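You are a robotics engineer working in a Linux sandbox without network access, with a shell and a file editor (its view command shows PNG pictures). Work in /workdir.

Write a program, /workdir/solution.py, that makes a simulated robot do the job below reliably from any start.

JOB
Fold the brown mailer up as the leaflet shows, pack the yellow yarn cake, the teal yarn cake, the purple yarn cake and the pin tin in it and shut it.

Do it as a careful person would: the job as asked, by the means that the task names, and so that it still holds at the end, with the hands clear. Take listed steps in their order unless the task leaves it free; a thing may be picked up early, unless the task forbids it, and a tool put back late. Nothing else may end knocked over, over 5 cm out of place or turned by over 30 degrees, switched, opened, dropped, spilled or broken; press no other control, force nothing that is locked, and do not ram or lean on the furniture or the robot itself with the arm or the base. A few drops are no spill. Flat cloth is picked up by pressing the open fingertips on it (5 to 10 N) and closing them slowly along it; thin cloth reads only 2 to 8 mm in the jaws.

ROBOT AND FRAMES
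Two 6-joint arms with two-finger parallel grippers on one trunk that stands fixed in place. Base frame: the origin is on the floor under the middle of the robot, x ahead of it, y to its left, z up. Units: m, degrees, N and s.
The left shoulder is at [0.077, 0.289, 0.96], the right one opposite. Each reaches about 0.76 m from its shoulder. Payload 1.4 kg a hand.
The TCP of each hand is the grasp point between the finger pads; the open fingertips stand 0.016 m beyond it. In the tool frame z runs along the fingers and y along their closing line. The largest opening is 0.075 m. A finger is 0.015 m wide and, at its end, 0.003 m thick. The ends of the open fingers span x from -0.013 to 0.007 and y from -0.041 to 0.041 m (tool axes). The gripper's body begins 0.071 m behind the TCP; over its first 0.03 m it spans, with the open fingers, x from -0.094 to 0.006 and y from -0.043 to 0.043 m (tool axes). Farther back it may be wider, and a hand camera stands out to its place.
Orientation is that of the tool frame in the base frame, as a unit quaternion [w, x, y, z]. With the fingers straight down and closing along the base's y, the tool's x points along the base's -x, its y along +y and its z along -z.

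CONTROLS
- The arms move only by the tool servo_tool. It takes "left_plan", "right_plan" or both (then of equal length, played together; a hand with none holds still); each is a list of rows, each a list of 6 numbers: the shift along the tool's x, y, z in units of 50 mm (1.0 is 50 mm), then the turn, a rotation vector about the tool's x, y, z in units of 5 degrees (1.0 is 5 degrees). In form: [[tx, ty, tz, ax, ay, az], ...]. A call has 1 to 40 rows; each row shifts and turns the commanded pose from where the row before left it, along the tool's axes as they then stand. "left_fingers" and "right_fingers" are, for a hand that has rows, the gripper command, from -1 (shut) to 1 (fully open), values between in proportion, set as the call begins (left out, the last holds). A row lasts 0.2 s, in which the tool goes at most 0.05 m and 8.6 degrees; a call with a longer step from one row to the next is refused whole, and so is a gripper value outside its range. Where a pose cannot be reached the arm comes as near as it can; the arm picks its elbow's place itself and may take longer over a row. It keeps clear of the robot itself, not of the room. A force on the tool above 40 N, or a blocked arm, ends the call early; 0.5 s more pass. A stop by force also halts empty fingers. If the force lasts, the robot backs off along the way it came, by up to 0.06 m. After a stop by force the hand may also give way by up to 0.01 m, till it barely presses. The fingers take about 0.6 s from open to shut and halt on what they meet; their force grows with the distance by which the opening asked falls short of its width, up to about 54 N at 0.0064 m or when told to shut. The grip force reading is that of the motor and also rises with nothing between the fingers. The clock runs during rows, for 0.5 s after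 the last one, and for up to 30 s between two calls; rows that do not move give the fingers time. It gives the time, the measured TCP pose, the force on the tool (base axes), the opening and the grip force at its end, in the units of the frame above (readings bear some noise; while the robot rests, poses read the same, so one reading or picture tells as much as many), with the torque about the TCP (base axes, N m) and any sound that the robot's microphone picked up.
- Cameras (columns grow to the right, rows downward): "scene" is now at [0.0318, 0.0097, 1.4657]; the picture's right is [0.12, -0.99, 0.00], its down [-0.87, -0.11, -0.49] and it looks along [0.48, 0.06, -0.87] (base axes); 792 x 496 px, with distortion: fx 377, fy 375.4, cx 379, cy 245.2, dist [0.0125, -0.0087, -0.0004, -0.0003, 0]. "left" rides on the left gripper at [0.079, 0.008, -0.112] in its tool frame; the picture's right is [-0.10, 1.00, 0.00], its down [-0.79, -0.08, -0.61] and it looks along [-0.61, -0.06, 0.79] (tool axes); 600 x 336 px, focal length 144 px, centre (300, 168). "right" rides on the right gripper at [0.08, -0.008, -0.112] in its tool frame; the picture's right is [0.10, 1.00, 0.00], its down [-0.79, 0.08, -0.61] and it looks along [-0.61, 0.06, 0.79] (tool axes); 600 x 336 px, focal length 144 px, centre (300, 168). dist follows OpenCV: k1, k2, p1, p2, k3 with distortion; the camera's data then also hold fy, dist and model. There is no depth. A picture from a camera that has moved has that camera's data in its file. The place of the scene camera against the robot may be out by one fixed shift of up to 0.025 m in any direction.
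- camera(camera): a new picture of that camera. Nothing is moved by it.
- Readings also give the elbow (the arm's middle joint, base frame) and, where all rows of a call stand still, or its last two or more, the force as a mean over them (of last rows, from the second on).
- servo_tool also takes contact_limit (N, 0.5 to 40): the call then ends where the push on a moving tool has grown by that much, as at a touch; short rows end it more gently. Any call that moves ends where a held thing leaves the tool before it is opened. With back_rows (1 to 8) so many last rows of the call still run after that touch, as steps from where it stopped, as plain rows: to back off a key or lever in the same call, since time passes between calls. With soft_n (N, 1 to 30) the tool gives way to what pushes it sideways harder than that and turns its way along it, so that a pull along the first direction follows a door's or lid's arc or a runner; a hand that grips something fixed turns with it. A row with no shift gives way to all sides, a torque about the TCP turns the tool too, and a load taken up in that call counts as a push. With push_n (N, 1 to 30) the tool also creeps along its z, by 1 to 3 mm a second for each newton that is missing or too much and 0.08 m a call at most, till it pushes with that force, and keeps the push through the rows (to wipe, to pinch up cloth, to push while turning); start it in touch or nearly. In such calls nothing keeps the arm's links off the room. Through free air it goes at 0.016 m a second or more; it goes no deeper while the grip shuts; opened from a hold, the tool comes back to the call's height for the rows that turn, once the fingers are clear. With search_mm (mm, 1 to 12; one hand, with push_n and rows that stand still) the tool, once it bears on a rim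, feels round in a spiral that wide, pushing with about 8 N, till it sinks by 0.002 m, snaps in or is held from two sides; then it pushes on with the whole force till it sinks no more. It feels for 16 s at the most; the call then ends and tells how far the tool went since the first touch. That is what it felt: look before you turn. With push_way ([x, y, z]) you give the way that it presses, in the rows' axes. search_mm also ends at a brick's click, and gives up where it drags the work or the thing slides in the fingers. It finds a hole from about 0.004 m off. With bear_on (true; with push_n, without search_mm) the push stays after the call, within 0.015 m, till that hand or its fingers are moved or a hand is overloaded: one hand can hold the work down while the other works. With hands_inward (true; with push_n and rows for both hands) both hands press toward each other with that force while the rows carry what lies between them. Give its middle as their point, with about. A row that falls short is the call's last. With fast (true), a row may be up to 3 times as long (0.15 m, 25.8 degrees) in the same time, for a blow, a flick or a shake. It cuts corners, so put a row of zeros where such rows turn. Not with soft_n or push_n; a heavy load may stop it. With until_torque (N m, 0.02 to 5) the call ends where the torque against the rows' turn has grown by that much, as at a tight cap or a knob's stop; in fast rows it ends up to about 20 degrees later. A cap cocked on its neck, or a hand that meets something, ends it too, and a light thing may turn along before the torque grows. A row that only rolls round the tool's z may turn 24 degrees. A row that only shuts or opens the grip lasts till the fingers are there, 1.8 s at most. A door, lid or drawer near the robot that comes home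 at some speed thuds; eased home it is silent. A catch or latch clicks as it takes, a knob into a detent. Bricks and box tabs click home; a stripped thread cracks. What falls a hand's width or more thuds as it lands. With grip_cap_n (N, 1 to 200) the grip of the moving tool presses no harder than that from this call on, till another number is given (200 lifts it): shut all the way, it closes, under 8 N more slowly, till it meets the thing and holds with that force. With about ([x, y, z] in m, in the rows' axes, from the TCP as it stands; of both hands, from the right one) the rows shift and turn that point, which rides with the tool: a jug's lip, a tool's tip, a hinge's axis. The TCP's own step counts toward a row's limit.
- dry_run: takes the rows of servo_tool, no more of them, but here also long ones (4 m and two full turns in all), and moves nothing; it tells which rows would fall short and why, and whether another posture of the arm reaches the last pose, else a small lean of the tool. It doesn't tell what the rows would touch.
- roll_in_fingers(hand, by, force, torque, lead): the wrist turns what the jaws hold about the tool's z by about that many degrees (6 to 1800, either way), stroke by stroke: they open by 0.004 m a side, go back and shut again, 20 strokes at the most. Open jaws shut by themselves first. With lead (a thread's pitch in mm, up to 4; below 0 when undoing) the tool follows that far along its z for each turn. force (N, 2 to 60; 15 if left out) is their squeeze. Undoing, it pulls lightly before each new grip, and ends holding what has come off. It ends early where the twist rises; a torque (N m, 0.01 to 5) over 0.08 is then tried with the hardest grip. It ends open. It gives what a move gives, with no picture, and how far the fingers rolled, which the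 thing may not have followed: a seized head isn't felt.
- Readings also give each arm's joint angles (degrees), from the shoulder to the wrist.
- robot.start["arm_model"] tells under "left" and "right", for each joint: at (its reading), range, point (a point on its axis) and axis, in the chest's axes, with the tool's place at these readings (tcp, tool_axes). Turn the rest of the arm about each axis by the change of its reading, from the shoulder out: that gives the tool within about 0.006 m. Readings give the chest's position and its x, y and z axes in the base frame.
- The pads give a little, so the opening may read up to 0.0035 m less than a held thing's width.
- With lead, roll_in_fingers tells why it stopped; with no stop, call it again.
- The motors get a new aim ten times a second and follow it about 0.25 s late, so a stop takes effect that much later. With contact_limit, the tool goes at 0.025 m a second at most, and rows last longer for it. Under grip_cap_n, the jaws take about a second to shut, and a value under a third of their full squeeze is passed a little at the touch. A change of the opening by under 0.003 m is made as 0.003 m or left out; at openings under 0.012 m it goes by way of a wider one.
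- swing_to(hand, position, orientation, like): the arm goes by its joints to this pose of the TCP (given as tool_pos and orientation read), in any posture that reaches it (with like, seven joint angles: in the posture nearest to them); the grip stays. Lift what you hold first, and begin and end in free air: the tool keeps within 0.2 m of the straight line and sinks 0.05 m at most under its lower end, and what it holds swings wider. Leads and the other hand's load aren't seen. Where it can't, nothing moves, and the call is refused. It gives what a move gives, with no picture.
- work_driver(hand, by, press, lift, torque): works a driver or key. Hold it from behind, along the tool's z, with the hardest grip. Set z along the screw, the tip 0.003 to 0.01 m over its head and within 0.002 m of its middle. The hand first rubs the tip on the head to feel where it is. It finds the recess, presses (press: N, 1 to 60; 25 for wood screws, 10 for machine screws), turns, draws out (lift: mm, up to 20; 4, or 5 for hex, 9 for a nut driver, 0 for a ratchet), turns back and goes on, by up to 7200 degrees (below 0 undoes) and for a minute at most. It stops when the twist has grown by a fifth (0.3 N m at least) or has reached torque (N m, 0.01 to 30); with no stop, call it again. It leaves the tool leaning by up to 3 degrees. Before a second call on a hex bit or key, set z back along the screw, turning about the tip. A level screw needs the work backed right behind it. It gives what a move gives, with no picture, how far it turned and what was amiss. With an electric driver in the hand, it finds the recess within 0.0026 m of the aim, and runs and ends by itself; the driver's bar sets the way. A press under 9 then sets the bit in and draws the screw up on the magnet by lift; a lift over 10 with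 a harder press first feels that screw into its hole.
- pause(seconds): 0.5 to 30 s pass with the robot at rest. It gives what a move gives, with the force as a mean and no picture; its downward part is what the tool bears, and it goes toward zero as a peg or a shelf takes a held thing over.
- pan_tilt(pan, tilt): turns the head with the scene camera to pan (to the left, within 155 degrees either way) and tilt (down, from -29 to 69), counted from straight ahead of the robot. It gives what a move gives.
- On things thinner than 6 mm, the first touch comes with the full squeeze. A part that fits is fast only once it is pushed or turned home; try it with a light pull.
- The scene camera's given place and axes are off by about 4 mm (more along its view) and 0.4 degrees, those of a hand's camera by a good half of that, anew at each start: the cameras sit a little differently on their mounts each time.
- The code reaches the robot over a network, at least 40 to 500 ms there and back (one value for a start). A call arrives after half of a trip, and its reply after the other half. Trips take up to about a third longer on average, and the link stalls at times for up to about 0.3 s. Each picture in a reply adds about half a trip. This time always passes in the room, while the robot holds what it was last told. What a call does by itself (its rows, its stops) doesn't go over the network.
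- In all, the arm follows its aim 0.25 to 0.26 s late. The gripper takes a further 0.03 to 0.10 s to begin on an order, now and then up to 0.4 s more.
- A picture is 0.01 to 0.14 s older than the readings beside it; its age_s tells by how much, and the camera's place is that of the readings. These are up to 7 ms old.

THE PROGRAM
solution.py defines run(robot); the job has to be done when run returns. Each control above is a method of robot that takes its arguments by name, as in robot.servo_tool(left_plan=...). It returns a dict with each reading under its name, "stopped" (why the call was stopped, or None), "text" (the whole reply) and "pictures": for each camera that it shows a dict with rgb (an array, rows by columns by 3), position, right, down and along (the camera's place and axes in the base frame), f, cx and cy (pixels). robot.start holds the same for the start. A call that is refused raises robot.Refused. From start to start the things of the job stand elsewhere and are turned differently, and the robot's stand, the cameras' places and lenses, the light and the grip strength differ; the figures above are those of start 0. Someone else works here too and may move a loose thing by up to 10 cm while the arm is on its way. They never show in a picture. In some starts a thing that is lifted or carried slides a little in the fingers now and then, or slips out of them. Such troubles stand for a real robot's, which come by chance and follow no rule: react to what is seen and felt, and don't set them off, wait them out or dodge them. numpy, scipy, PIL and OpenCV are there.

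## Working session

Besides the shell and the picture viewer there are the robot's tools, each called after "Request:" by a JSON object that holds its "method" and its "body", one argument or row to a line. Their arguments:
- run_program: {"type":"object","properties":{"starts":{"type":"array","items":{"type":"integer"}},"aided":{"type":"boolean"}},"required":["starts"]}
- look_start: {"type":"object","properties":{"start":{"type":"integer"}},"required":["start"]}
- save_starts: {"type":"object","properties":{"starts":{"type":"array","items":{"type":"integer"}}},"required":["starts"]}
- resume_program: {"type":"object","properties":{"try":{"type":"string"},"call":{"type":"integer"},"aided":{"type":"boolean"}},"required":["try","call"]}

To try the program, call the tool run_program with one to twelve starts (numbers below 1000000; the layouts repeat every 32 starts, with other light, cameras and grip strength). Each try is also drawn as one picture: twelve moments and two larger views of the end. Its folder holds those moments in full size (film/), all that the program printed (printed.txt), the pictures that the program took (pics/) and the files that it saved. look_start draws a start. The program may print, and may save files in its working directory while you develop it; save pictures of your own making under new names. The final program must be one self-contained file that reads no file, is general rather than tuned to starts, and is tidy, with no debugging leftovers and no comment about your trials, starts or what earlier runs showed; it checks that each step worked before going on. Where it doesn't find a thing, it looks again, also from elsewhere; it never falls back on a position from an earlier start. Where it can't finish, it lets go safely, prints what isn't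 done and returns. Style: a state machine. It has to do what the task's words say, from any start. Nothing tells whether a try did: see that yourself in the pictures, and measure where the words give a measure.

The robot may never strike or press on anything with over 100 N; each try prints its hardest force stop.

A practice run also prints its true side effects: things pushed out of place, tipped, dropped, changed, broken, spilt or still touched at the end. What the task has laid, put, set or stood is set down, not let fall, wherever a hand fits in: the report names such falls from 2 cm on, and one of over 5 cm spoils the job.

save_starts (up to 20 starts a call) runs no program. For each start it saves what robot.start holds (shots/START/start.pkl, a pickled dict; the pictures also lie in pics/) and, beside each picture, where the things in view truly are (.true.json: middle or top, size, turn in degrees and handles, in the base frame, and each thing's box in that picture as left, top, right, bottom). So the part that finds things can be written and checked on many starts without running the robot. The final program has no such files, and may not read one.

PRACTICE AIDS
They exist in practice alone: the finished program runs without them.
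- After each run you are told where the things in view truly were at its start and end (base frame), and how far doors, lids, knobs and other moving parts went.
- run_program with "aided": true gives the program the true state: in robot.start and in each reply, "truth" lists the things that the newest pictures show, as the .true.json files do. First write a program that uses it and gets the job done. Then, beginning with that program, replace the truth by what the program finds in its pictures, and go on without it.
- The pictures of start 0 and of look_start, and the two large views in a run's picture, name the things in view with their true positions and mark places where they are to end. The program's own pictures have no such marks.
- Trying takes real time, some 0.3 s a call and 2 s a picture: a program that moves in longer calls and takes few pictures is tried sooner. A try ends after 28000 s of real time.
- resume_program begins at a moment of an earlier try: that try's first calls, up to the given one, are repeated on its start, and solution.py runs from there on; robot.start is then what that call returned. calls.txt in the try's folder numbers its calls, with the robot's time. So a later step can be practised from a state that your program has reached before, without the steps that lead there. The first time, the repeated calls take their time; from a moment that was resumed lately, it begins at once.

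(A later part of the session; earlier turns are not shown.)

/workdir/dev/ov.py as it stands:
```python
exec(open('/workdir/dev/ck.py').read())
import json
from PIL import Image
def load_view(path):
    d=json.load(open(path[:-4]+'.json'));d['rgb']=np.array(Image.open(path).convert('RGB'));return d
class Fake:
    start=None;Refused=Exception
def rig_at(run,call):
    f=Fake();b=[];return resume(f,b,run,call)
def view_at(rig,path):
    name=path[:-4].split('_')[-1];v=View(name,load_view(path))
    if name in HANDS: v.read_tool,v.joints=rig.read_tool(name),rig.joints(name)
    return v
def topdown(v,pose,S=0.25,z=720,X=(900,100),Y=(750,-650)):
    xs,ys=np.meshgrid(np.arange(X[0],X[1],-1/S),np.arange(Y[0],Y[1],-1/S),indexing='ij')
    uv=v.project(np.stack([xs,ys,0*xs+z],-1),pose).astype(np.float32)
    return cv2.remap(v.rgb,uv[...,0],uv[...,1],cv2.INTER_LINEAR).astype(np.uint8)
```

```bash
cd /workdir; cat src/g_pack.py src/h_lid.py src/i_run.py; cat dev/dv.py; cat dev/devsol.sh dev/build.sh
```

```text
# ---------------------------------------------------------------- packing

SLOTS = [(20, 57), (-3, 19), (20, -19), (-3, -57)]  # a zigzag that leaves room for the wings and the tuck flap


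def pack(rig):
    """Put the thing that stands farthest to the left, or lies astray in the tray, into the tray's next free place."""
    site, slot = rig.site, SLOTS[len(rig.site.packed)]
    locate(rig, *set(THINGS) - set(site.packed))
    name = max(site.things, key=lambda name: (in_tray(rig, site.things[name]), site.things[name][1]))
    if not best_grip(rig, nearer_hand(site.things[name]), name, site.things[name]):
        put_aside(rig, name, lambda points: apart(points, rig.belief["box"], ROOMS[LOCKED]))
    hand, astray = nearer_hand(site.things[name]), in_tray(rig, site.things[name])
    grip = take(rig, hand, name)
    goal, short = (tray_grip(rig, hand, name, (slot[0], slot[1] - gap)) for gap in (0, 5 * bool(site.packed)))
    entry = placed(rig, around(sided(hand, -25, 205, 0), name, stance(hand, LEAN, 90, 90)))[0][:2]
    way = [above(grip, 40)] if astray else low_way(rig, entry) + [(entry[0] + UP * 72, goal[1])]
    haul(rig, way + [above(short, 64)], step=20)
    rig.settle([hand], 1.5, 2)
    haul(rig, above(short, 3), step=8, hold=0)
    set_down(rig, goal, 7)
    rig.move({hand: (rig.goal[hand][0] + sided(hand, -30, 40, 40), goal[1])}, step=20, hold=0)
    park(rig, hand)
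    del site.things[name]
    look(rig)
    foot = find_thing(rig.seen, rig.belief, site, name, rig.belief["box"], (130, 160))
    if foot is not None and np.linalg.norm(np.ravel(seen_from(rig.belief["box"], [foot])) - slot) > 12:
        site.things[name] = foot
        raise Failure(f"the {name} did not come to stand in its place")
    site.packed.append(name)


# ---------------------------------------------------------------- the lid

TRAY = {"front": 90, "back": 90, **{f"{hand} {name}": 90 for hand in HANDS
                                    for name in ("front ear", "back ear", "outer", "rim", "inner")}}
WING_PATH = (-20, 0, 30, 60, 90, 120, 153, 120, 95, 62)
STRADDLE = 36  # the opening in which the fingers keep the tuck flap folded under the lid


def tuck_aim(hand, lid, tuck, tilt, opening, finger, rest, radius=33, lean=38):
    """The aim at which the front (-1) or rear (1) fingertip holds the tuck flap, pushing towards the lid's hinge."""
    corner = on_panel({**TRAY, "lid": lid, "tuck": tuck}, "tuck", 211.5 + radius, 0, 0)
    axes = ry(-tilt) @ stance(hand, lean, 90, 90)
    place = corner + 6.5 * axes[:, 0] * np.sign(axes[2, 0]) - ry(-tilt)[:, 0] * finger * opening / 2
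    push = spring(STIFF["tuck"], tuck, rest) / (radius * np.sin(max(tuck, 40) * RAD)) * unit(vec(54, 0, 54.6) - corner)
    return place + sided(hand, 0, 10, 0), axes, push + ry(-lid) @ vec(-spring(STIFF["lid"], lid) / 100, 0, 0)


def tuck_pinch(hand, lid, tuck, opening=CARD):
    return tuck_aim(hand, lid, tuck, min(lid + tuck, 76), opening, 1, 0, 24, 46)


def pinch_tuck(rig, hand):
    angles = rig.belief.angles()
    grip = tuck_pinch(hand, angles["back"] + angles["lid"] - 90, angles["tuck"])[:2]
    pinch(rig, hand, above(grip, 50), grip, 40, 200)


def fold_wing(rig, hand):
    """Fold a wing of the upright lid forward while the other hand holds the lid by its tuck flap."""
    holder = OTHER[hand]
    pinch_tuck(rig, holder)
    work(rig, holder, (*tuck_pinch(holder, 0, 0)[:2], -6 * UP), least=3)
    first, last = vec(56, 88, 0), vec(53, 55, -35)
    aims = [bend(TRAY, hand + " wing", angle, 170, SIDE[hand] * np.interp(angle, (90, 153), (114, 119)),
                 stance(hand, *first + (last - first) * np.clip(angle / 90, 0, 1)), rest=0 if i < 7 else 80)
            for i, angle in enumerate(WING_PATH)]
    push_flap(rig, hand, [(4, 40, 0)], aims, settle=True)
    park(rig, hand)
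    let_go(rig, holder)
    check_crease(rig, hand + " wing", 80, 88, 60, 20)


def crease_tuck(rig, hand):
    """Turn the pinched flap as far as the wrist goes, then ease the pinch and press on with the upper finger."""
    hold_side(rig, OTHER[hand])
    pinch_tuck(rig, hand)
    work(rig, hand, [(*tuck_pinch(hand, 1, tuck)[:2], vec(spring(STIFF["tuck"], tuck) / 104, 0, -2))
                     for tuck in (0, 30, 55, 75)], step=12)
    for tuck, opening in ((78, 3), (82, 8), (87, 14), (93, 21), (100, 28)):
        work(rig, hand, tuck_pinch(hand, 3, tuck, opening), opening if opening > CARD else 0, least=2, hold=1)
    work(rig, hand, tuck_pinch(hand, 3, 110, 28), step=6, hold=30)
    work(rig, hand, [tuck_aim(hand, 3, tuck, 76, 28, 1, 62, 24, 46) for tuck in (90, 70, 55)], step=8)
    place, axes = rig.goal[hand]
    rig.move({hand: [(place - axes[:, 2] * 50, axes), (place - axes[:, 2] * 50 + UP * 45, axes)]}, step=15)
    park(rig, hand)
    let_go(rig, OTHER[hand])
    tuck = look_from_side(rig, {"tuck": 62}, {"tuck": 35}, {"tuck": 5})["tuck"]
    if tuck < 50:
        raise Failure(f"the tuck flap stands at {tuck:.0f} degrees only")


def lid_aim(hand, lid, tilt, opening, force):
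    """The aim at which the rear fingertip presses the lid down."""
    corner = on_panel({**TRAY, "lid": lid}, "lid", 178, SIDE[hand] * 10, 0)
    axes = ry(-tilt) @ stance(hand, 38, 90, 90)
    return corner + 6.5 * axes[:, 0] * np.sign(axes[2, 0]) - ry(-tilt)[:, 0] * opening / 2, axes, -force * UP


def lid_angle(rig):
    """Look how far the lid is down."""
    guesses = ({"lid": lid, "tuck": tuck} for lid, tuck in ((90, 90), (68, 103), (45, 68), (22, 68), (2, 64)))
    return look_from_side(rig, *guesses)["lid"]


def press_lid(rig, hand, opening):
    """Press on the lid, harder if it sticks, until it is down; hold it there to set its crease."""
    for force in (8, 14, 20):
        work(rig, hand, lid_aim(hand, 91, -6, opening, force), least=3)
        rig.reading = rig.robot.pause(seconds=7)
        if rig.miss(hand)[2] > -2:
            break
    work(rig, hand, lid_aim(hand, 90, -6, opening, 0), least=3)
    lift_off(rig, hand)
    park(rig, hand)


def tuck_in(rig, hand):
    """Roll the tuck flap under between the fingers, lower it behind the front wall and let it spring against it."""
    rest = lid_angle(rig)
    if rest > 55 and rig.shape["tuck"] > 84:
        return
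    if rest > 32:
        raise Failure("the lid hangs too low for the fingers to roll its tuck flap under")
    arrange(rig, LOCKED)
    hold_side(rig, OTHER[hand])
    first = tuck_aim(hand, rest, 50, rest - 10, 46, -1, 62)
    work(rig, hand, above(first, 60), 46, step=30)
    work(rig, hand, first, step=8)
    rig.settle([hand], 1, 3)
    for lid, tuck, tilt in ((6, 65, -12), (7, 80, -14), (7, 97, -17), (8, 114, -20)):
        work(rig, hand, tuck_aim(hand, rest + lid, tuck, rest + tilt, 46, -1, 62), step=6)
    last = tuck_aim(hand, rest + 9, 116, rest - 20, STRADDLE, -1, 62)
    work(rig, hand, last, STRADDLE, hold=3)
    work(rig, hand, (*last[:2], -UP), least=3)
    let_go(rig, OTHER[hand])
    work(rig, hand, [(*tuck_aim(hand, lid, 118, lid - 28, STRADDLE, -1, 62)[:2], -1.5 * UP)
                     for lid in (max(25, rest + 10), 42, 55, 67, 77)], step=8)
    for lid, tilt, opening in ((79, 36, STRADDLE), (82, 20, 37), (84, 0, 39), (88, -6, 54)):
        work(rig, hand, lid_aim(hand, lid, tilt, opening, 6), opening, step=8)
    press_lid(rig, hand, 54)
    if lid_angle(rig) < 55 or rig.shape["tuck"] < 84:
        raise Failure("the tuck flap did not go in behind the front wall")


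def shut_lid(rig, hand):
    """Press the lid again if it still stands proud of the walls."""
    if rig.shape["lid"] < 85:
        touch = lid_aim(hand, rig.shape["lid"], -6, 0, 0)
        work(rig, hand, above(touch, 40), 0, step=30)
        work(rig, hand, touch, step=8)
        press_lid(rig, hand, 0)
        if lid_angle(rig) < 85:
            raise Failure(f"the lid stands at {rig.shape['lid']:.0f} degrees only")


# ---------------------------------------------------------------- the state machine

STATES = {  # for each state: the stage whose work place it needs, its action and the action's arguments
    "find the blank": (None, survey),
    "gauge the arms": (None, calibrate),
    "gauge the arms at the work place": (FLAT, calibrate),
    "lift the front edge": (FLAT, pry_flap, "right", "front", 16),
    "lift the front edge higher": (FLAT, pry_flap, "right", "front", 27),
    "lift the lid's edge": (FLAT, pry_flap, "right", "right wing", 15),
    "lift the right edge": (FLAT, pry_flap, "right", "right inner", 19),
    "lift the left edge": (FLAT, pry_flap, "left", "left inner", 19),
    "raise the back wall": (FLAT, raise_back),
    "raise the front wall": (RAISED, swing_front),
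    "crease the front wall": (RAISED, crease_front),
    "fold the right ears in": (RAISED, fold_ears, "right"),
    "fold the left ears in": (RAISED, fold_ears, "left"),
    "raise the left wall": (RAISED, raise_side, "left", 76),
    "raise the right wall": (RAISED, raise_side, "right", 88),
    "roll the right wall over": (RAISED, roll_side, "right", True),
    "roll the left wall over": (LOCKED, roll_side, "left", False),
    **{f"pack the {count} thing": (LOCKED, pack) for count in ("first", "second", "third", "fourth")},
    "fold the left wing": (LOCKED, fold_wing, "left"),
    "fold the right wing": (LOCKED, fold_wing, "right"),
    "fold the tuck flap": (LOCKED, crease_tuck, "left"),
    "tuck the lid in": (None, tuck_in, "left"),
    "press the lid shut": (None, shut_lid, "left"),
}
TRIES = 4


def withdraw(rig):
    """Put down what is carried, take all push off, let go and park both hands."""
    if rig.carried and holds(rig, rig.carried[0]):
        hand, _, grip = rig.carried
        rig.goal[hand] = rig.tip(hand)
        haul(rig, [above(rig.tip(hand), 15), above(grip, max(40, rig.tip(hand)[0][2] - grip[0][2]))], step=15)
        set_down(rig, grip)
    rig.carried = None
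    for hand in HANDS:
        if np.linalg.norm(rig.tip(hand)[0] - parking(hand)[0]) > 30:
            rig.goal[hand] = rig.tip(hand)
            let_go(rig, hand, min(75, rig.width(hand) + 20))


def play(rig, todo):
    """Go through the states in order; one that fails is entered again once the hands are clear."""
    failures = 0
    while todo and failures < TRIES:
        stage, action, *arguments = STATES[todo[0]]
        try:
            if failures:
                withdraw(rig)
            if stage is not None:
                arrange(rig, stage)
            action(rig, *arguments)
            todo, failures = todo[1:], 0
        except (Failure, rig.robot.Refused) as trouble:
            print(f"Could not {todo[0]}: {trouble}")
            failures += 1
    if todo:
        try:
            withdraw(rig)
        except (Failure, rig.robot.Refused) as trouble:
            print(f"Could not take the hands away: {trouble}")
        print("Not done: " + "; ".join(todo))
    else:
        print("The mailer is folded, packed and shut.")


def run(robot):
    play(Rig(robot), list(STATES))
import sys,glob,pickle,time,os
for _f in sorted(glob.glob('/workdir/src/*.py')): exec(compile(open(_f).read(),_f,'exec'))
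np.set_printoptions(precision=1,suppress=True,linewidth=200)
TN={'front wall':'front','back wall':'back','lid':'lid','tuck flap':'tuck'}
for a in HANDS: TN.update({a+' outer wall':a+' outer',a+' wall top':a+' rim',a+' inner wall':a+' inner',a+' front ear':a+' front ear',a+' back ear':a+' back ear',a+' lid wing':a+' wing'})
SHORT={n:(n if ' ' not in n else n[0].upper()+''.join(w[0] for w in n.split()[1:])) for n in CREASES}
class Spy:
    """wraps robot; keeps truth"""
    def __init__(s,robot):
        s.r=robot;s.start=robot.start;s.Refused=robot.Refused;s.T={};s.ang={};s.fresh={};s.n=0;s.note(robot.start)
    def note(s,r):
        tr=r.get('truth') or []
        if isinstance(tr,dict): tr=tr['things']
        if tr: s.fresh={}
        for t in tr:
            n=t['name'].replace('brown mailer ','');s.T[n]=t
            if n in TN: s.ang[TN[n]]=s.fresh[TN[n]]=t['now']
        ex=[l for l in r['text'].split('\n') if l and not l.startswith(('time','left_','right_','chest','head','left joints','right joints','truth','camera','picture','stops so'))]
        if (ex or r['stopped']) and not r.get('pictures'): print(f'   ![{s.n}]',r['stopped'],[e[:160] for e in ex])
    def __getattr__(s,k):
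        f=getattr(s.r,k)
        def g(**kw):
            r=f(**kw);s.n+=1;s.note(r);return r
        return g
    def box(s):
        t=s.T['brown mailer'];return vec(t['centre'][0]*1000,t['centre'][1]*1000,wrap(t['yaw']+90))
    def say(s):
        t=s.T['brown mailer']
        said=s.__dict__.setdefault('said',{});new=[n for n in CREASES if n in s.fresh and abs(s.fresh[n]-said.get(n,0))>.9];said.update({n:s.fresh[n] for n in new})
        return f"box{s.box()}"+(f" t{t['tilt']} " if t['tilt'] else ' ')+' '.join(f'{SHORT[n]}:{s.fresh[n]:.0f}' for n in new)
def overlay(rig,view,S=2):
    b=rig.belief;pose=b.camera_on_box(view)
    im=cv2.resize(view.rgb,None,fx=S,fy=S,interpolation=cv2.INTER_CUBIC).clip(0,255).astype(np.uint8)
    for n,(Q,o) in panel_frames(b.angles()).items():
        W=clip_near(np.c_[PANELS[n][3],np.full(len(PANELS[n][3]),1.5)]@Q.T+o,pose)
        if len(W): cv2.polylines(im,[np.round(((view.project(W,pose)+.5)*S-.5)*8).astype(np.int32)],True,(0,0,255),1,cv2.LINE_AA,3)
    if hasattr(b,'last'):
        for p in b.last['targets']: cv2.circle(im,tuple(np.round((p+.5)*S-.5).astype(int)),1,(0,255,0),-1)
    return im
def W(rig,p,R):
    o,F=rig.belief.box();return o+F@np.array(p,float),F@R
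def peek(rig,tag='',cam='scene'):
    v=rig.view(cam);print(f'[{rig.robot.n}] {tag}',rig.robot.say());return v
exec('class _L:\n'+open('/workdir/dev/load.txt').read());Rig.load=_L.load
def br(rig,h,tag,off=0):
    o,F=rig.belief.box();p,R=rig.tip(h);g=rig.goal[h]
    print(f"{tag} {h[0]}{F.T@(p+R[:,1]*off-o)} d{np.round(F.T@(p-g[0]))} L{F.T@rig.load(h)} w{rig.width(h):.1f}",end=' | ')

def ang_(rig,tag,*names):
    rig.view('scene');print(f'[{rig.robot.n}]',tag,{SHORT[n]:rig.robot.fresh.get(n) for n in names},rig.robot.box())

def true_box(rig):
    rig.belief.reset(WHERE['box'],rig.robot.box(),[1,1,.3])
def A(rig,tag='',cam='scene'):
    rig.view(cam);print(f'[{rig.robot.n}]',tag,rig.robot.say())

import atexit
SNAPS={}
def snap(rig):
    if isinstance(rig.robot,Spy):
        d={k:v for k,v in rig.__dict__.items() if k not in('robot','belief','seen','width')};d['site']=d.get('site') and d['site'].__dict__
        d['reading']={k:v for k,v in d['reading'].items() if k not in('pictures','truth')}
        SNAPS[rig.robot.n]=pickle.dumps((rig.robot.n,rig.robot.T,rig.robot.ang,d,{k:v for k,v in rig.belief.__dict__.items() if k!='last'}))
def _hook(name):
    f=getattr(Rig,name)
    def g(self,*a,**k):
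        snap(self);return f(self,*a,**k)
    setattr(Rig,name,g)
for _n in('move','view','settle'): _hook(_n)
def dev(f):
    def run(robot):
        box=[]
        try: f(robot,box)
        except Failure as e: print('FAILURE',e)
        finally:
            if box and sys.exc_info()[0] is None: snap(box[0]);print('END call',box[0].robot.n)
            pickle.dump(SNAPS,open('states.pkl','wb'))
    return run
def resume(robot,box,run,call):
    n,T,ang,d,b=pickle.loads(pickle.load(open(glob.glob(f'/workdir/runs/{run:03d}_*/states.pkl')[0] if isinstance(run,int) else f'/workdir/runs/{run}/states.pkl','rb'))[call])
    robot.start=d['reading']
    spy=Spy(robot);spy.n=n;spy.T=T;spy.ang=ang
    rig=Rig(spy);rig.__dict__.update(d);rig.belief.__dict__.update(b);box.append(rig)
    if 'shape' not in d: rig.shape={n:a for n,a in rig.belief.angles().items() if a>10}
    if 'locked' not in d: rig.locked={n for n,a in rig.shape.items() if a in(89,90)} if rig.shape.get('right rim')==90 else set()
    if rig.site: site=Site.__new__(Site);site.__dict__.update(rig.site);rig.site=site
    if rig.site: site.places=Site(site.table,(site.front,site.right),(site.corner,rotvec(site.axes)[2])).places
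    return rig

LOG=[]
def log(*a): LOG.append(' '.join(map(str,a)));open('log.txt','w').write('\n'.join(LOG)+'\n')
_print=print
def print(*a,**k):
    if os.getcwd().startswith("/workdir") and not os.path.basename(os.getcwd())[:3].isdigit() and sys.argv[0].endswith(".py") and "dev" in sys.argv[0]: return _print(*a,**k)
    log(*a)
    if str(a[0]).startswith(('Could','Not done','The mailer','END','FAIL')) : _print(*a,**k)
_look=look
def look(rig,*g,**k):
    out=_look(rig,*g,**k);s=rig.robot
    if isinstance(s,Spy) and s.T:
        e=rig.belief['box']-s.box();e[2]=wrap(e[2]);said=s.__dict__.setdefault('said2',{})
        new=[n for n in CREASES if n in s.fresh and (abs(s.fresh[n]-said.get(n,(0,0))[0])>1.5 or abs(out[n]-said.get(n,(0,0))[1])>2.5)]
        said.update({n:(s.fresh[n],out[n]) for n in new})
        hid=[n for n in CREASES if n not in s.fresh and abs(out[n]-said.get(n,(0,0))[1])>2.5];said.update({n:(said.get(n,(0,0))[0],out[n]) for n in hid})
        log(f"  [{s.n}] box{s.box()} e{e}",*[f'{SHORT[n]}:{s.fresh[n]:.0f}/{out[n]:.0f}' for n in new],*[f'{SHORT[n]}:?/{out[n]:.0f}' for n in hid])
    return out
def _wrap(name,f):
    def g(rig,*a):
        snap(rig);log(f'[{rig.robot.n}] t{rig.reading["time"]:.0f} >> {name}');f(rig,*a)
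    return g
for _k,(_n,_f,*_a) in STATES.items(): STATES[_k]=(_n,_wrap(_k,_f),*_a)
_take=take
def take(rig,hand,name,lean=LEAN):
    g=_take(rig,hand,name,lean);s=rig.robot
    log(f'  [{s.n}] took {name} {hand} w{rig.width(hand):.1f} at',rig.site.things[name][:2],'e',(rig.site.things[name][:2]-vec(*s.T[name]['centre'][:2])*1000) if name in s.T else '');return g
_slide=slide
def slide(rig,leg):
    log(f'  [{rig.robot.n}] slide',leg[0],leg[-1]);_slide(rig,leg)
_tow=tow
def tow(rig,leg):
    log(f'  [{rig.robot.n}] tow',leg[0],leg[-1]);_tow(rig,leg)
def states(first=None,last=None):
    S=list(STATES);i=0 if first is None else [k for k,n in enumerate(S) if first in n][0];j=len(S) if last is None else [k for k,n in enumerate(S) if last in n][0]+1
    return S[i:j]
def fresh(robot,box):
    rig=Rig(Spy(robot));box.append(rig);return rig
_lfs=look_from_side
def look_from_side(rig,*g):
    out=_lfs(rig,*g);log(f'  [{rig.robot.n}] side',{k:(round(out[k]),rig.robot.ang.get(k)) for k in g[0]});return out

_pack=pack
def _packlog(rig):
    _pack(rig);n=rig.site.packed[-1];s=rig.robot
    if n in s.T: log('   packed',n,np.ravel(seen_from(s.box(),[vec(*s.T[n]['centre'])*1000])),s.T[n].get('tilt'))
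for _k in STATES:
    if _k.startswith('pack'): STATES[_k]=(STATES[_k][0],_wrap(_k,_packlog))

_pry=pry
def pry(rig,hand,*a):
    ws=[];_w=rig.width
    def w(h):
        x=_w(h);ws.append(round(x,1));return x
    rig.width=w
    try: h=_pry(rig,hand,*a)
    finally: del rig.width
    log('   pry held',h,ws);return h
#!/bin/sh
cat > /workdir/solution.py <<'E2'
exec(open('/workdir/dev/dv.py').read())
@dev
def run(robot,box):
    play(fresh(robot,box),states())
E2
#!/bin/sh
cd /workdir; cat src/*.py > solution.py; python3 -m py_compile solution.py && python3 -m pyflakes solution.py 2>/dev/null; wc -l solution.py; cp solution.py old/build_$(date +%H%M).py
```

```bash
cd /workdir; cat runs/112_start96/log.txt
```

```text
[0] t0 >> find the blank
[5] t6 >> gauge the arms
  [6] box[440. -56.  -3.] e[-12.3  14.4  -0.3]
  [33] box[440. -56.  -3.] e[-5.6  5.3 -0.2]
  [34] box[440. -56.  -3.] e[-5.5  5.3 -0.1]
  [39] took teal yarn cake right w41.3 at [ 394.9 -325.1] e [-5.1  3.9]
  [45] box[440. -56.  -3.] e[-5.6  5.2 -0.2]
  [51] took yellow yarn cake right w41.1 at [ 590.2 -322.4] e [-2.8  6.6]
  [57] box[440. -56.  -3.] e[-5.6  5.3 -0.1]
  [63] took pin tin left w41.1 at [505.3 223.1] e [-9.7  3.1]
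  [69] box[440. -56.  -3.] e[-5.6  5.3 -0.1]
  [69] slide [434.4 -50.7  -3.1] [390. -20.   0.]
  [78] box[403. -29.  -1.] e[-6.3  4.9  0.2]
[78] t141 >> gauge the arms at the work place
  [79] box[403. -29.  -1.] e[-6.2  4.9  0.2]
  [106] box[403. -29.  -1.] e[-6.5  4.9  0.2]
  [107] box[403. -29.  -1.] e[-6.4  4.9  0.2]
[108] t193 >> lift the front edge
Could not lift the front edge: the right hand cannot reach [344. -58. 809.]
  [122] box[400. -28.  -1.] e[-5.6  4.5  0. ]
[122] t226 >> lift the front edge
Could not lift the front edge: the right hand cannot reach [342. -58. 809.]
  [137] box[398. -28.  -2.] e[-5.8  5.2  0.7]
[137] t259 >> lift the front edge
   pry held True [46.5]
  [150] box[399. -27.  -2.] e[-5.8  4.5  0.7] front:?/15
  [151] box[399. -27.  -2.] e[-5.4  4.6  0.7]
[151] t289 >> lift the front edge higher
   pry held True [43.9]
  [164] box[401. -27.  -2.] e[-5.8  4.9  0.5] front:?/27
  [165] box[401. -27.  -2.] e[-5.7  4.8  0.5]
[165] t319 >> lift the lid's edge
   pry held True [40.8]
  [178] box[402. -28.  -2.] e[-6.2  4.7  0.2] front:28/27 Rw:?/15
  [179] box[402. -28.  -2.] e[-6.2  4.7  0.2]
[179] t350 >> lift the right edge
   pry held True [47.3]
  [190] box[402. -28.  -2.] e[-6.3  5.2  0.2] Ri:21/19
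  [191] box[402. -28.  -2.] e[-6.2  5.3  0.2]
[191] t376 >> lift the left edge
   pry held True [50.4]
  [202] box[401. -25.  -2.] e[-7.   5.3  0.2] Li:20/18
  [203] box[401. -25.  -2.] e[-7.   5.3  0.2]
[203] t404 >> raise the back wall
  [219] box[398. -24.  -3.] e[-7.1  4.9  0.6] Rw:18/18 back:?/75 lid:?/3
  [220] box[398. -24.  -3.] e[-7.4  5.   0.6]
[220] t465 >> raise the front wall
  [229] box[401. -22.  -3.] e[-6.2  4.4  0.6] Lfe:0/3 front:?/55 back:?/72
  [230] box[401. -22.  -3.] e[-6.1  4.4  0.6]
[230] t493 >> crease the front wall
  [243] box[407. -23.   0.] e[-8.   4.8  0.4] Lo:0/3 Lfe:-10/-5 Ro:0/3 Rfe:-10/-4 front:?/77
  [244] box[407. -23.   0.] e[-8.   4.6  0.5]
[244] t537 >> fold the right ears in
  [249] box[404. -23.   0.] e[-8.5  5.2  0.5] front:87/86 back:73/69
  [267] box[406. -25.   0.] e[-9.1  5.3  0.4] Rfe:93/90 Rbe:85/86 front:?/76 Lbe:?/-3
  [268] box[406. -25.   0.] e[-9.1  5.2  0.4]
[268] t608 >> fold the left ears in
  [276] box[406. -23.   0.] e[-9.4  4.6  0.2] front:86/86 back:71/67 Rw:18/16
  [294] box[406. -23.   0.] e[-8.8  5.   0.2] Lfe:93/90 front:?/76 Lbe:?/84
  [295] box[406. -23.   0.] e[-8.8  5.1  0.2]
[295] t683 >> raise the left wall
  [303] box[408. -21.   0.] e[-10.3   4.9  -0.5] front:86/87 Ro:1/9
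  [316] box[410. -20.   0.] e[-6.9  5.4 -0. ] Lo:46/47 Li:21/20 Ro:1/3 front:?/76
  [317] box[410. -20.   0.] e[-6.8  5.4 -0. ] Lw:?/-3
  [317] tow [403.2 -14.6  -0. ] [390. -20.   0.]
  [328] box[398. -23.   0.] e[-7.1  5.   0.2]
[328] t760 >> raise the right wall
  [336] box[398. -23.   0.] e[-7.2  5.4  0.2] front:87/87 back:69/67 Lbe:82/84 Lw:0/0
  [349] box[400. -23.   0.] e[-7.6  5.5 -0. ] Ro:50/53 Ri:23/20 front:?/76
  [350] box[400. -23.   0.] e[-7.6  5.4 -0. ] tuck:?/-3
[350] t811 >> roll the right wall over
  [356] box[400. -24.   2.] e[-7.6  5.6  0.4] back:81/78 Lbe:88/90
   ![369] None ['heard: click, click']
  [380] box[392. -22.   4.] e[-8.9  4.5  0.4] Lo:43/48 Lr:1/-3 Li:21/18 Ro:90/90 Rr:89/35 Ri:90/65 Rfe:90/90 Rbe:90/86 Rw:4/6 front:?/80 back:?/85 lid:?/7 Lbe:?/86
  [381] box[392. -22.   4.] e[-8.7  4.4  0.5] Rr:89/90 Ri:90/90 Rbe:90/90 Rw:4/3 front:?/90 back:?/90 lid:?/-0 tuck:?/0
  [381] tow [383.3 -17.6   4.5] [403. -20.   0.]
  [391] box[409. -25.   0.] e[-6.3  4.5  0.4] Lo:43/45
[391] t912 >> roll the left wall over
  [396] box[409. -25.   0.] e[-6.6  4.8  0.4] front:90/90 back:91/90
   ![408] None ['heard: click, click']
  [419] box[405. -25.  -1.] e[-7.8  5.2  0. ] Lo:90/90 Lr:92/85 Lfe:90/90 Lw:0/-3 Li:?/90 Lbe:?/90
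  [420] box[405. -25.  -1.] e[-7.9  5.3 -0. ] Lr:92/90
[420] t986 >> pack the first thing
  [427] took purple yarn cake left w41.1 at [422.9 375.3] e [-9.1  4.3]
  [436] box[405. -25.  -1.] e[-7.9  5.3 -0. ]
   packed purple yarn cake [16.  58.3] 0
  [437] box[405. -25.  -1.] e[-8.   5.4 -0. ]
[437] t1018 >> pack the second thing
  [444] took pin tin left w41.3 at [540.  230.5] e [-5.   6.5]
  [454] box[400. -23.   0.] e[-8.8  4.5 -0. ]
   packed pin tin [-1. 15.] 0
  [455] box[400. -23.   0.] e[-8.9  4.4  0. ]
  [455] tow [391.1 -18.6   0. ] [403. -20.   0.]
  [467] box[410. -25.   0.] e[-6.6  4.6  0.1]
[467] t1079 >> pack the third thing
  [473] took teal yarn cake right w41.1 at [ 519.8 -360.9] e [-3.2  5.1]
  [482] box[410. -25.   0.] e[-6.6  4.5  0.1] Li:87/90 Lbe:90/90 Rw:4/6
   packed teal yarn cake [ 19. -17.] 0
  [483] box[410. -25.   0.] e[-6.6  4.6  0.1]
[483] t1110 >> pack the fourth thing
  [489] took yellow yarn cake right w41.1 at [ 590.2 -363.8] e [-1.8  5.2]
  [499] box[409. -25.   0.] e[-11.4   4.7  -0.1]
   packed yellow yarn cake [ -4. -59.] 0
  [500] box[409. -25.   0.] e[-11.5   4.7  -0.2] lid:?/-3
[500] t1143 >> fold the left wing
  [522] box[410. -24.  -1.] e[-6.5  4.6  0.4] Lw:81/82
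  [523] box[410. -24.  -1.] e[-6.5  4.6  0.4]
[523] t1195 >> fold the right wing
  [543] box[414. -26.  -1.] e[-6.5  5.   0.7] Rw:84/85 lid:?/0
  [544] box[414. -26.  -1.] e[-6.5  5.   0.7]
[544] t1245 >> fold the tuck flap
  [549] box[414. -25.  -1.] e[-6.4  4.8  0.6] Ri:93/90
  [570] box[414. -25.   0.] e[-6.4  4.9  0.1] Rr:86/90 tuck:?/63
  [573] side {'tuck': (44, 44.6)}
Could not fold the tuck flap: the tuck flap stands at 44 degrees only
  [574] box[414. -25.   0.] e[-6.3  5.   0.1] tuck:?/44
[574] t1314 >> fold the tuck flap
  [580] box[414. -25.   0.] e[-6.3  5.   0. ] tuck:45/44 Ri:95/90
  [601] box[414. -25.   0.] e[-6.1  5.   0.2] tuck:?/63
  [604] side {'tuck': (44, 44.1)}
Could not fold the tuck flap: the tuck flap stands at 44 degrees only
  [605] box[414. -25.   0.] e[-6.   5.   0.2] tuck:?/44
[605] t1386 >> fold the tuck flap
  [610] box[414. -23.   0.] e[-5.9  4.9  0.2] Rr:84/90 Ri:96/90
  [631] box[414. -23.   0.] e[-6.   4.9  0.3] tuck:?/63
  [634] side {'tuck': (40, 40.4)}
Could not fold the tuck flap: the tuck flap stands at 40 degrees only
  [635] box[414. -23.   0.] e[-6.   4.8  0.3] tuck:?/36
[635] t1457 >> fold the tuck flap
  [642] box[414. -24.   0.] e[-6.3  5.5  0.3] tuck:40/35
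  [661] box[415. -23.   0.] e[-6.6  4.8  0.6] Rr:81/90 tuck:?/63
  [664] side {'tuck': (44, 44.5)}
Could not fold the tuck flap: the tuck flap stands at 44 degrees only
Not done: fold the tuck flap; tuck the lid in; press the lid shut
END call 664
```

```bash
cd /workdir; cat runs/112_start111/log.txt; cat dev/t10.py; cat dev/mont.py
```

```text
[0] t0 >> find the blank
[5] t6 >> gauge the arms
  [6] box[414. -38.  13.] e[17.3  8.7 -0.1]
  [33] box[414. -38.  13.] e[-3.1  1.8  0.1]
  [34] box[414. -38.  13.] e[-3.1  1.9  0.1]
  [39] took purple yarn cake left w41.3 at [401.5 216.3] e [-3.5  4.3]
  [45] box[414. -38.  13.] e[-3.   1.8  0.1]
  [49] took pin tin left w40.9 at [363.2 307.3] e [-3.8  1.3]
  [55] box[414. -38.  13.] e[-3.1  1.9  0.1]
  [59] took yellow yarn cake right w41.3 at [ 300.1 -266.1] e [-4.9  1.9]
  [65] box[414. -38.  13.] e[-3.   1.9  0.1]
  [71] took teal yarn cake right w40.6 at [ 646.9 -204.4] e [-2.1  4.6]
  [77] box[414. -38.  13.] e[-3.1  1.9  0.1]
  [77] slide [410.9 -36.1  13.1] [390. -20.   0.]
  [86] box[395. -24.   2.] e[-3.   2.2  0.3]
[86] t176 >> gauge the arms at the work place
  [87] box[395. -24.   2.] e[-3.   2.2  0.3]
  [114] box[395. -24.   2.] e[-3.1  2.   0.3]
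  [115] box[395. -24.   2.] e[-3.1  2.   0.3]
[116] t233 >> lift the front edge
   pry held False [0.0]
  [128] box[391. -23.   2.] e[-2.6  1.5  0. ]
Could not lift the front edge: the front stands at 0 degrees only
  [129] box[391. -23.   2.] e[-2.5  1.6  0. ] Rfe:0/3
[129] t265 >> lift the front edge
   pry held False [0.0]
  [141] box[392. -22.   2.] e[-2.9  1.6 -0. ]
Could not lift the front edge: the front stands at 2 degrees only
  [142] box[392. -22.   2.] e[-2.9  1.6 -0. ]
[142] t297 >> lift the front edge
   pry held True [46.9]
  [153] box[391. -22.   2.] e[-2.5  1.7 -0.1] front:?/19
  [154] box[391. -22.   2.] e[-2.6  1.7 -0.1]
[154] t328 >> lift the front edge higher
   pry held True [45.8]
  [165] box[392. -23.   2.] e[-2.8  2.2  0.2] front:?/29
  [166] box[392. -23.   2.] e[-2.9  2.2  0.2]
[166] t358 >> lift the lid's edge
   pry held True [40.9]
  [179] box[393. -24.   2.] e[-2.9  2.5 -0.1] Rw:?/15
  [180] box[393. -24.   2.] e[-2.9  2.4 -0.1]
[180] t390 >> lift the right edge
   pry held True [46.9]
  [193] box[393. -22.   2.] e[-2.7  1.5 -0.2] Ri:20/19
  [194] box[393. -22.   2.] e[-2.7  1.5 -0.2]
[194] t421 >> lift the left edge
   pry held True [46.9]
  [207] box[394. -24.   2.] e[-3.5  1.9 -0.1] Li:21/19
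  [208] box[394. -24.   2.] e[-3.5  1.9 -0.1]
[208] t452 >> raise the back wall
  [224] box[394. -24.   2.] e[-4.1  2.  -0. ] Rw:17/18 back:?/77 lid:?/3
  [225] box[394. -24.   2.] e[-4.  2. -0.]
[225] t516 >> raise the front wall
  [234] box[392. -24.   2.] e[-3.   1.5  0.1] front:?/56 back:?/72 tuck:?/-3
  [235] box[392. -24.   2.] e[-3.   1.5  0.1]
[235] t546 >> crease the front wall
  [248] box[396. -24.   4.] e[-3.5  1.5  0.2] Lfe:-8/-6 Rfe:-8/-5 front:?/76
  [249] box[396. -24.   4.] e[-3.5  1.5  0.2]
[249] t593 >> fold the right ears in
  [255] box[396. -25.   5.] e[-3.6  1.4 -0.3] front:87/85 back:74/73
  [273] box[398. -26.   5.] e[-3.   1.7  0.1] Rfe:93/90 Rbe:82/84 front:?/75 back:?/70
  [274] box[398. -26.   5.] e[-3.   1.7  0.1]
  [274] tow [395.  -24.3   5.1] [390. -20.   0.]
  [289] box[396. -22.   0.] e[-5.2  1.9  0.4] Lo:0/5 back:?/68 Lbe:?/-3
[289] t701 >> fold the left ears in
  [296] box[398. -20.   0.] e[-4.7  1.   0.7] front:86/86 back:72/68 Rr:-0/3 Ri:20/22 Rbe:82/87 Rw:17/15
  [314] box[397. -20.   1.] e[-3.3  1.4 -0.2] Lo:0/2 Lfe:91/90 Rr:-0/0 Rbe:82/84 Rw:17/18 front:?/76 Lbe:?/86
  [315] box[397. -20.   1.] e[-3.3  1.5 -0.2]
[315] t776 >> raise the left wall
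  [323] box[395. -21.   1.] e[-3.8  1.9 -0. ] front:87/87 Rw:17/15
  [336] box[395. -20.   1.] e[-3.4  1.5 -0.1] Lo:46/46 Li:22/22 Rw:17/18 front:?/77
  [337] box[395. -20.   1.] e[-3.3  1.6 -0.1]
[337] t831 >> raise the right wall
  [344] box[397. -21.   2.] e[-3.4  2.7 -0.6] front:88/87 Lbe:86/86
  [357] box[401. -24.   1.] e[-3.7  1.9  0.4] Ro:50/50 Rr:1/1 Ri:22/21 front:?/76
  [358] box[401. -24.   1.] e[-3.6  1.9  0.4]
[358] t884 >> roll the right wall over
  [366] box[402. -26.   2.] e[-3.1  2.5  0.4] front:86/76 back:80/79 Lr:1/3 Lbe:89/90
   ![379] None ['heard: click, click']
  [390] box[393. -24.   5.] e[-3.6  2.   0.1] Lo:44/44 Ro:90/99 Rr:92/90 Ri:87/90 Rfe:90/99 Rbe:90/98 Rw:7/9 back:?/89 Lbe:?/87
  [391] box[393. -24.   5.] e[-3.7  2.2  0.1] Ro:90/90 Rfe:90/90 Rbe:90/90 front:?/90
  [391] tow [389.3 -21.8   5.1] [403. -20.   0.]
  [401] box[408. -22.   0.] e[-3.5  2.4  0.3]
[401] t993 >> roll the left wall over
  [408] box[407. -21.   0.] e[-3.1  2.   0.4] front:90/90 back:91/90 Lr:?/-0
   ![420] None ['heard: click, click']
  [431] box[402. -23.  -1.] e[-2.7  1.6 -0.1] Lr:92/85 Lo:?/89 Li:?/90 Lbe:?/90
  [432] box[402. -23.  -1.] e[-2.8  1.8 -0.2] Lr:92/90
[432] t1072 >> pack the first thing
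  [437] took pin tin left w41.3 at [337.3 350.5] e [-4.7  1.5]
  [447] box[402. -23.  -1.] e[-2.9  1.7 -0.2]
   packed pin tin [20.  59.4] 0
  [448] box[402. -23.  -1.] e[-2.9  1.7 -0.2]
[448] t1106 >> pack the second thing
  [454] took purple yarn cake left w40.9 at [417.5 349.9] e [-1.5  2.9]
  [464] box[400. -24.  -2.] e[-3.3  2.5  0.3]
   packed purple yarn cake [-3.7 18.9] 0
  [465] box[400. -24.  -2.] e[-3.3  2.5  0.2]
  [465] tow [396.7 -21.5  -1.8] [403. -20.   0.]
  [478] box[406. -22.   0.] e[-2.5  2.5  0.3]
[478] t1170 >> pack the third thing
  [484] took yellow yarn cake right w41.3 at [ 526.5 -359.1] e [-1.5  1.9]
  [494] box[406. -22.   0.] e[-2.5  2.4  0.3] Lo:90/90 Li:87/90
   packed yellow yarn cake [ 18. -21.] 0
  [495] box[406. -22.   0.] e[-2.6  2.4  0.3]
[495] t1204 >> pack the fourth thing
  [502] took teal yarn cake right w40.9 at [ 597.6 -364.7] e [1.6 2.3]
  [512] box[405. -22.   0.] e[-2.6  2.  -0.2]
   packed teal yarn cake [ -3. -58.] 0
  [513] box[405. -22.   0.] e[-2.6  2.1 -0.3]
[513] t1242 >> fold the left wing
  [533] box[398. -26.   0.] e[-3.   2.2 -0.1] Lw:19/19 tuck:?/-6
Could not fold the left wing: the left wing stands at 19 degrees only
  [534] box[398. -26.   0.] e[-3.1  2.1 -0.1]
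  [534] tow [394.9 -23.9  -0.1] [403. -20.   0.]
  [548] box[407. -24.   0.] e[-3.   2.3 -0.3]
[548] t1326 >> fold the left wing
  [570] box[398. -28.   0.] e[-2.5  2.1 -0.6]
Could not fold the left wing: the left wing stands at 20 degrees only
  [571] box[398. -28.   0.] e[-2.5  2.2 -0.6]
  [571] tow [395.5 -25.8  -0.6] [403. -20.   0.]
  [582] box[407. -22.   0.] e[-3.1  2.6 -0. ]
[582] t1407 >> fold the left wing
  [603] box[408. -22.   0.] e[-3.3  2.2  0.1] Lw:83/84
  [604] box[408. -22.   0.] e[-3.3  2.2  0.1]
[604] t1460 >> fold the right wing
  [624] box[410. -23.   0.] e[-3.   1.9  0.2] Rw:85/86 lid:?/0 tuck:?/-4
  [625] box[410. -23.   0.] e[-3.   1.9  0.2]
[625] t1513 >> fold the tuck flap
  [633] box[410. -25.   0.] e[-3.3  2.3  0.3] tuck:-4/-4 Ri:90/90
  [654] box[410. -25.   0.] e[-3.3  2.3  0.4] Rr:89/90 tuck:?/64
  [657] side {'tuck': (51, 51.3)}
[657] t1589 >> tuck the lid in
  [658] box[410. -25.   0.] e[-3.3  2.3  0.4] tuck:?/69
  [661] side {'lid': (2, 1.1), 'tuck': (50, 51.3)}
  [662] box[410. -25.   0.] e[-3.3  2.4  0.4] tuck:?/50
  [668] box[410. -23.   0.] e[-3.5  2.4  0.3] tuck:51/50
   ![684] stopped in row 4 (left hand): the held thing left the tool; the commanded pose is now the measured one ['stopped in row 4 (left hand): the held thing left the tool; the commanded pose is now the measured one']
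   ![696] stopped in row 7 (left hand): the held thing left the tool; the commanded pose is now the measured one ['stopped in row 7 (left hand): the held thing left the tool; the commanded pose is now the measured one']
  [701] box[374.  -4.   0.] e[-2.8  2.7  0.1] Ri:92/90 lid:?/30 tuck:?/55
  [705] side {'lid': (30, 28.6), 'tuck': (81, 83.0)}
Could not tuck the lid in: the tuck flap did not go in behind the front wall
[705] t1709 >> tuck the lid in
  [706] box[374.  -4.   0.] e[-2.8  2.7  0.1]
  [709] side {'lid': (30, 28.6), 'tuck': (82, 83.0)}
  [710] box[374.  -4.   0.] e[-2.8  2.8  0.2] tuck:?/81
  [710] tow [371.2  -1.2   0.2] [403. -20.   0.]
Could not tuck the lid in: the left hand did not get hold of the card
[720] t1742 >> tuck the lid in
  [721] box[408. -40.  -1.] e[-2.9  2.1 -0.4] tuck:83/54
  [724] side {'lid': (28, 27.5), 'tuck': (82, 82.9)}
  [725] box[408. -40.  -1.] e[-2.9  2.2 -0.5] tuck:83/80
  [725] tow [405.1 -37.8  -1.5] [403. -20.   0.]
Could not tuck the lid in: the right hand did not get hold of the card
[734] t1773 >> tuck the lid in
  [735] box[428. -32.   4.] e[-2.7  1.9 -0.5] tuck:83/53
  [738] side {'lid': (28, 27.1), 'tuck': (82, 83.0)}
  [739] box[428. -32.   4.] e[-2.6  1.9 -0.4] tuck:83/80
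  [739] tow [425.4 -30.1   3.6] [403. -20.   0.]
Could not tuck the lid in: the right hand did not get hold of the card
Not done: tuck the lid in; press the lid shut
END call 747
exec(open('/workdir/dev/ov.py').read())
run=sys.argv[1];a,b=int(sys.argv[2]),int(sys.argv[3])
S=pickle.load(open(f'runs/{run}/states.pkl','rb'))
for c in range(a,b+1):
    if c not in S: continue
    r=rig_at(run,c);o,F=r.belief.box()
    print(c,*[f"{h[0]}{F.T@(r.tip(h)[0]-o)} m{F.T@r.miss(h) if r.goal[h] else ''} F{F.T@r.push[h][:3]} ft{vec(*r.reading[h+'_ft_force'])} w{r.width(h):.1f} q{np.round(r.joints(h))}" for h in HANDS if r.tip(h)[0][2]<900])
import sys,glob,os
from PIL import Image, ImageDraw
# usage: mont.py run cols scale [crop l,t,r,b] names...
runs=sorted(glob.glob('/workdir/runs/*'),key=lambda p:int(os.path.basename(p).split('_')[0]))
run=runs[int(sys.argv[1])] if sys.argv[1].startswith('-') else glob.glob(f'/workdir/runs/{int(sys.argv[1]):03d}_*')[0]
cols=int(sys.argv[2]);sc=float(sys.argv[3]);names=sys.argv[4:];crop=None
if ',' in names[0]: crop=tuple(map(int,names[0].split(',')));names=names[1:]
fs=[]
for n in names:
    sl=slice(None)
    if ':' in n:
        n,*a=n.split(':'); sl=slice(*[int(x) if x else None for x in a])
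    fs+=sorted(glob.glob(f'{run}/pics/*{n}*.png'),key=lambda p:int(os.path.basename(p).split('_')[0]))[sl]
ims=[]
for f in fs:
    im=Image.open(f).convert('RGB')
    if crop and ('scene' in f or not any('scene' in g for g in fs)): im=im.crop(crop)
    k=sc if not ims or 'scene' in f else ims[0].width/im.width;im=im.resize((int(im.width*k),int(im.height*k)),Image.LANCZOS); ImageDraw.Draw(im).text((3,3),os.path.basename(f)[:-4],fill=(255,0,0)); ims.append(im)
w=max(i.width for i in ims);h=max(i.height for i in ims)
M=Image.new('RGB',(w*min(cols,len(ims)),h*((len(ims)+cols-1)//cols)))
for i,im in enumerate(ims): M.paste(im,(i%cols*w,i//cols*h))
M.save('/workdir/dev/m.png'); print(run,M.size,len(ims))
```

```bash
cd /workdir; python3 dev/t10.py 112_start96 544 570; echo; grep -n -A8 "fold the tuck" runs/112_start109/log.txt | head -40
```

```text
544
545 r[-14.5 -94.2 119.4] m[-0.5 -0.6  1.6] F[0. 0. 0.] ft[-0.8 -2.8  0.2] w29.9 q[ 40.  11. 144. -22. 123.  25.]
546 r[ -6.6 -94.7  40.3] m[-0.4 -0.1  0.7] F[0. 0. 0.] ft[-2.8 -0.3  2.3] w29.9 q[ 39.  32. 145. -45. 123.  24.]
547 r[ -6.9 -94.9  39.1] m[-0.1  0.1  1.9] F[0. 0. 0.] ft[-0.7  0.  -0.5] w9.1 q[ 39.  32. 145. -44. 122.  25.]
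548 r[ -7.7 -94.9  38.3] m[0.7 0.1 2.7] F[ 0.  0. -7.] ft[1.5 0.1 8.2] w9.1 q[ 39.  32. 145. -44. 122.  24.]
549 r[ -7.6 -95.7  38.3] m[0.7 0.1 2.7] F[ 0.  0. -7.] ft[1.5 0.1 8.2] w9.1 q[ 39.  32. 145. -44. 122.  24.]
550 r[ -7.4 -95.7  38.3] m[0.6 0.1 2.7] F[ 0.  0. -7.] ft[0.2 0.2 9.1] w9.1 q[ 39.  32. 145. -44. 122.  24.]
551 r[ -7.4 -95.7  38.3] m[0.6 0.1 2.7] F[ 0.  0. -7.] ft[ 0.6 -0.5  9.1] w9.1 q[ 39.  32. 145. -44. 122.  24.]
554 r[ -7.4 -95.7  38.3] m[0.6 0.1 2.7] F[ 0.  0. -7.] ft[-1.   0.2  9. ] w9.1 q[ 39.  32. 145. -44. 122.  24.]
555 r[ -7.4 -95.7  38.3] m[0.6 0.1 2.7] F[ 0.  0. -7.] ft[-0.2  1.6  8.2] w9.1 q[ 39.  32. 145. -44. 122.  24.]
556 l[ 21.9   6.8 165.5] m[ 2.5 -1.3  0.4] F[ 0.9 -0.  -2. ] ft[-0.8  1.9  4.4] w2.1 q[ 45.  32. 146. -81.  86. -78.] r[ -7.4 -95.7  38.3] m[0.6 0.1 2.7] F[ 0.  0. -7.] ft[0.1 0.1 9.6] w9.1 q[ 39.  32. 145. -44. 122.  24.]
557 l[ 19.6   6.6 164.1] m[ 0.5 -1.2 -0.3] F[ 1.  -0.  -4.2] ft[0.5 1.7 6.9] w2.1 q[ 45.  33. 146. -82.  87. -78.] r[ -7.4 -95.9  38.3] m[0.6 0.3 2.7] F[ 0.  0. -7.] ft[0.2 0.3 9.1] w9.1 q[ 39.  32. 145. -44. 122.  24.]
558 l[ 18.9   6.8 160.5] m[ 0.4 -1.3 -0.8] F[ 1.1 -0.  -4.3] ft[-0.6  2.4  4.8] w8.3 q[ 45.  34. 146. -84.  87. -78.] r[ -7.3 -95.9  38.2] m[0.5 0.3 2.8] F[ 0.  0. -7.] ft[-0.2  0.8  9.4] w9.1 q[ 39.  32. 145. -44. 122.  24.]
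559 l[ 18.3   6.6 157.1] m[ 0.  -1.1 -2.4] F[ 1.2  0.  -4.4] ft[-2.3  3.8  6.6] w14.8 q[ 45.  35. 146. -84.  87. -78.] r[ -7.3 -95.9  38.2] m[0.5 0.3 2.8] F[ 0.  0. -7.] ft[0.4 0.  9.2] w9.1 q[ 39.  32. 145. -44. 122.  24.]
560 l[ 18.    6.  153.3] m[-0.6 -0.5 -4.5] F[ 1.3  0.  -4.7] ft[-1.5  2.1  6. ] w21.3 q[ 45.  36. 146. -85.  88. -78.] r[ -7.3 -95.9  38.2] m[0.5 0.3 2.8] F[ 0.  0. -7.] ft[ 0.1 -0.5  9.1] w9.1 q[ 39.  32. 145. -44. 122.  24.]
561 l[ 18.3   5.7 148.8] m[-1.5 -0.3 -6.4] F[ 1.4 -0.  -5.1] ft[-2.7  3.5  8.6] w28.9 q[ 45.  36. 146. -84.  88. -78.] r[ -7.3 -95.9  38.2] m[0.5 0.3 2.8] F[ 0.  0. -7.] ft[-0.1 -0.1  9.2] w9.1 q[ 39.  32. 145. -44. 122.  24.]
562 l[ 20.4   5.  147.8] m[-2.4  0.5 -9.3] F[ 1.6 -0.  -5.8] ft[-2.7  3.3 10.2] w28.9 q[ 46.  37. 145. -85.  88. -78.] r[ -7.3 -95.9  38.2] m[0.4 0.3 2.8] F[ 0.  0. -7.] ft[-0.4  0.4 10.1] w9.1 q[ 39.  32. 145. -44. 122.  24.]
563 l[ 21.9   2.7 172.9] m[ -0.9   2.8 -12.5] F[-0.1  0.  -0. ] ft[-0.7 -0.2 -2.3] w28.3 q[ 45.  34. 146. -85.  87. -78.] r[ -7.4 -95.9  38.2] m[0.6 0.3 2.8] F[ 0.  0. -7.] ft[-1.1 -0.7 11.3] w9.1 q[ 39.  32. 145. -44. 122.  24.]
564 r[ -7.4 -95.9  38.2] m[0.6 0.3 2.8] F[ 0.  0. -7.] ft[-0.8  0.  10.3] w9.1 q[ 39.  32. 145. -44. 122.  24.]
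565 r[ -7.4 -96.1  38.2] m[0.6 0.5 2.8] F[ 0.  0. -7.] ft[-0.1 -0.1 10.4] w9.1 q[ 39.  32. 145. -44. 122.  24.]
566 r[ -5.9 -95.5  39.1] m[-1.5 -0.6 -0.8] F[0. 0. 0.] ft[-1.6 -1.3 -2.6] w9.1 q[ 39.  32. 145. -45. 122.  25.]
567 r[ -5.3 -94.7  39.8] m[-2.1 -1.3 -1.6] F[0. 0. 0.] ft[ 0.9  0.5 -2.8] w29.9 q[ 39.  32. 145. -45. 122.  25.]
568 r[ -4.2 -94.4 124.5] m[-3.2 -1.6 -2.3] F[0. 0. 0.] ft[ 0.1  0.7 -2.8] w29.9 q[ 39.  11. 142. -21. 122.  24.]
569
570

129:[621] t1370 >> fold the tuck flap
130-  [629] box[405. -32.  -1.] e[-3.   5.7  0.8] Ri:90/90
131-  [650] box[406. -32.   0.] e[-3.1  6.4  0.6] tuck:56/63 Rr:90/90
132-  [653] side {'tuck': (56, 56.0)}
133-[653] t1440 >> tuck the lid in
134-  [654] box[406. -32.   0.] e[-3.1  6.4  0.6]
135-  [657] side {'lid': (2, 1.1), 'tuck': (55, 56.0)}
136-  [658] box[406. -32.   0.] e[-3.   6.4  0.6] tuck:56/56
137-  [666] box[405. -33.   0.] e[-2.6  6.4  0.4]
```

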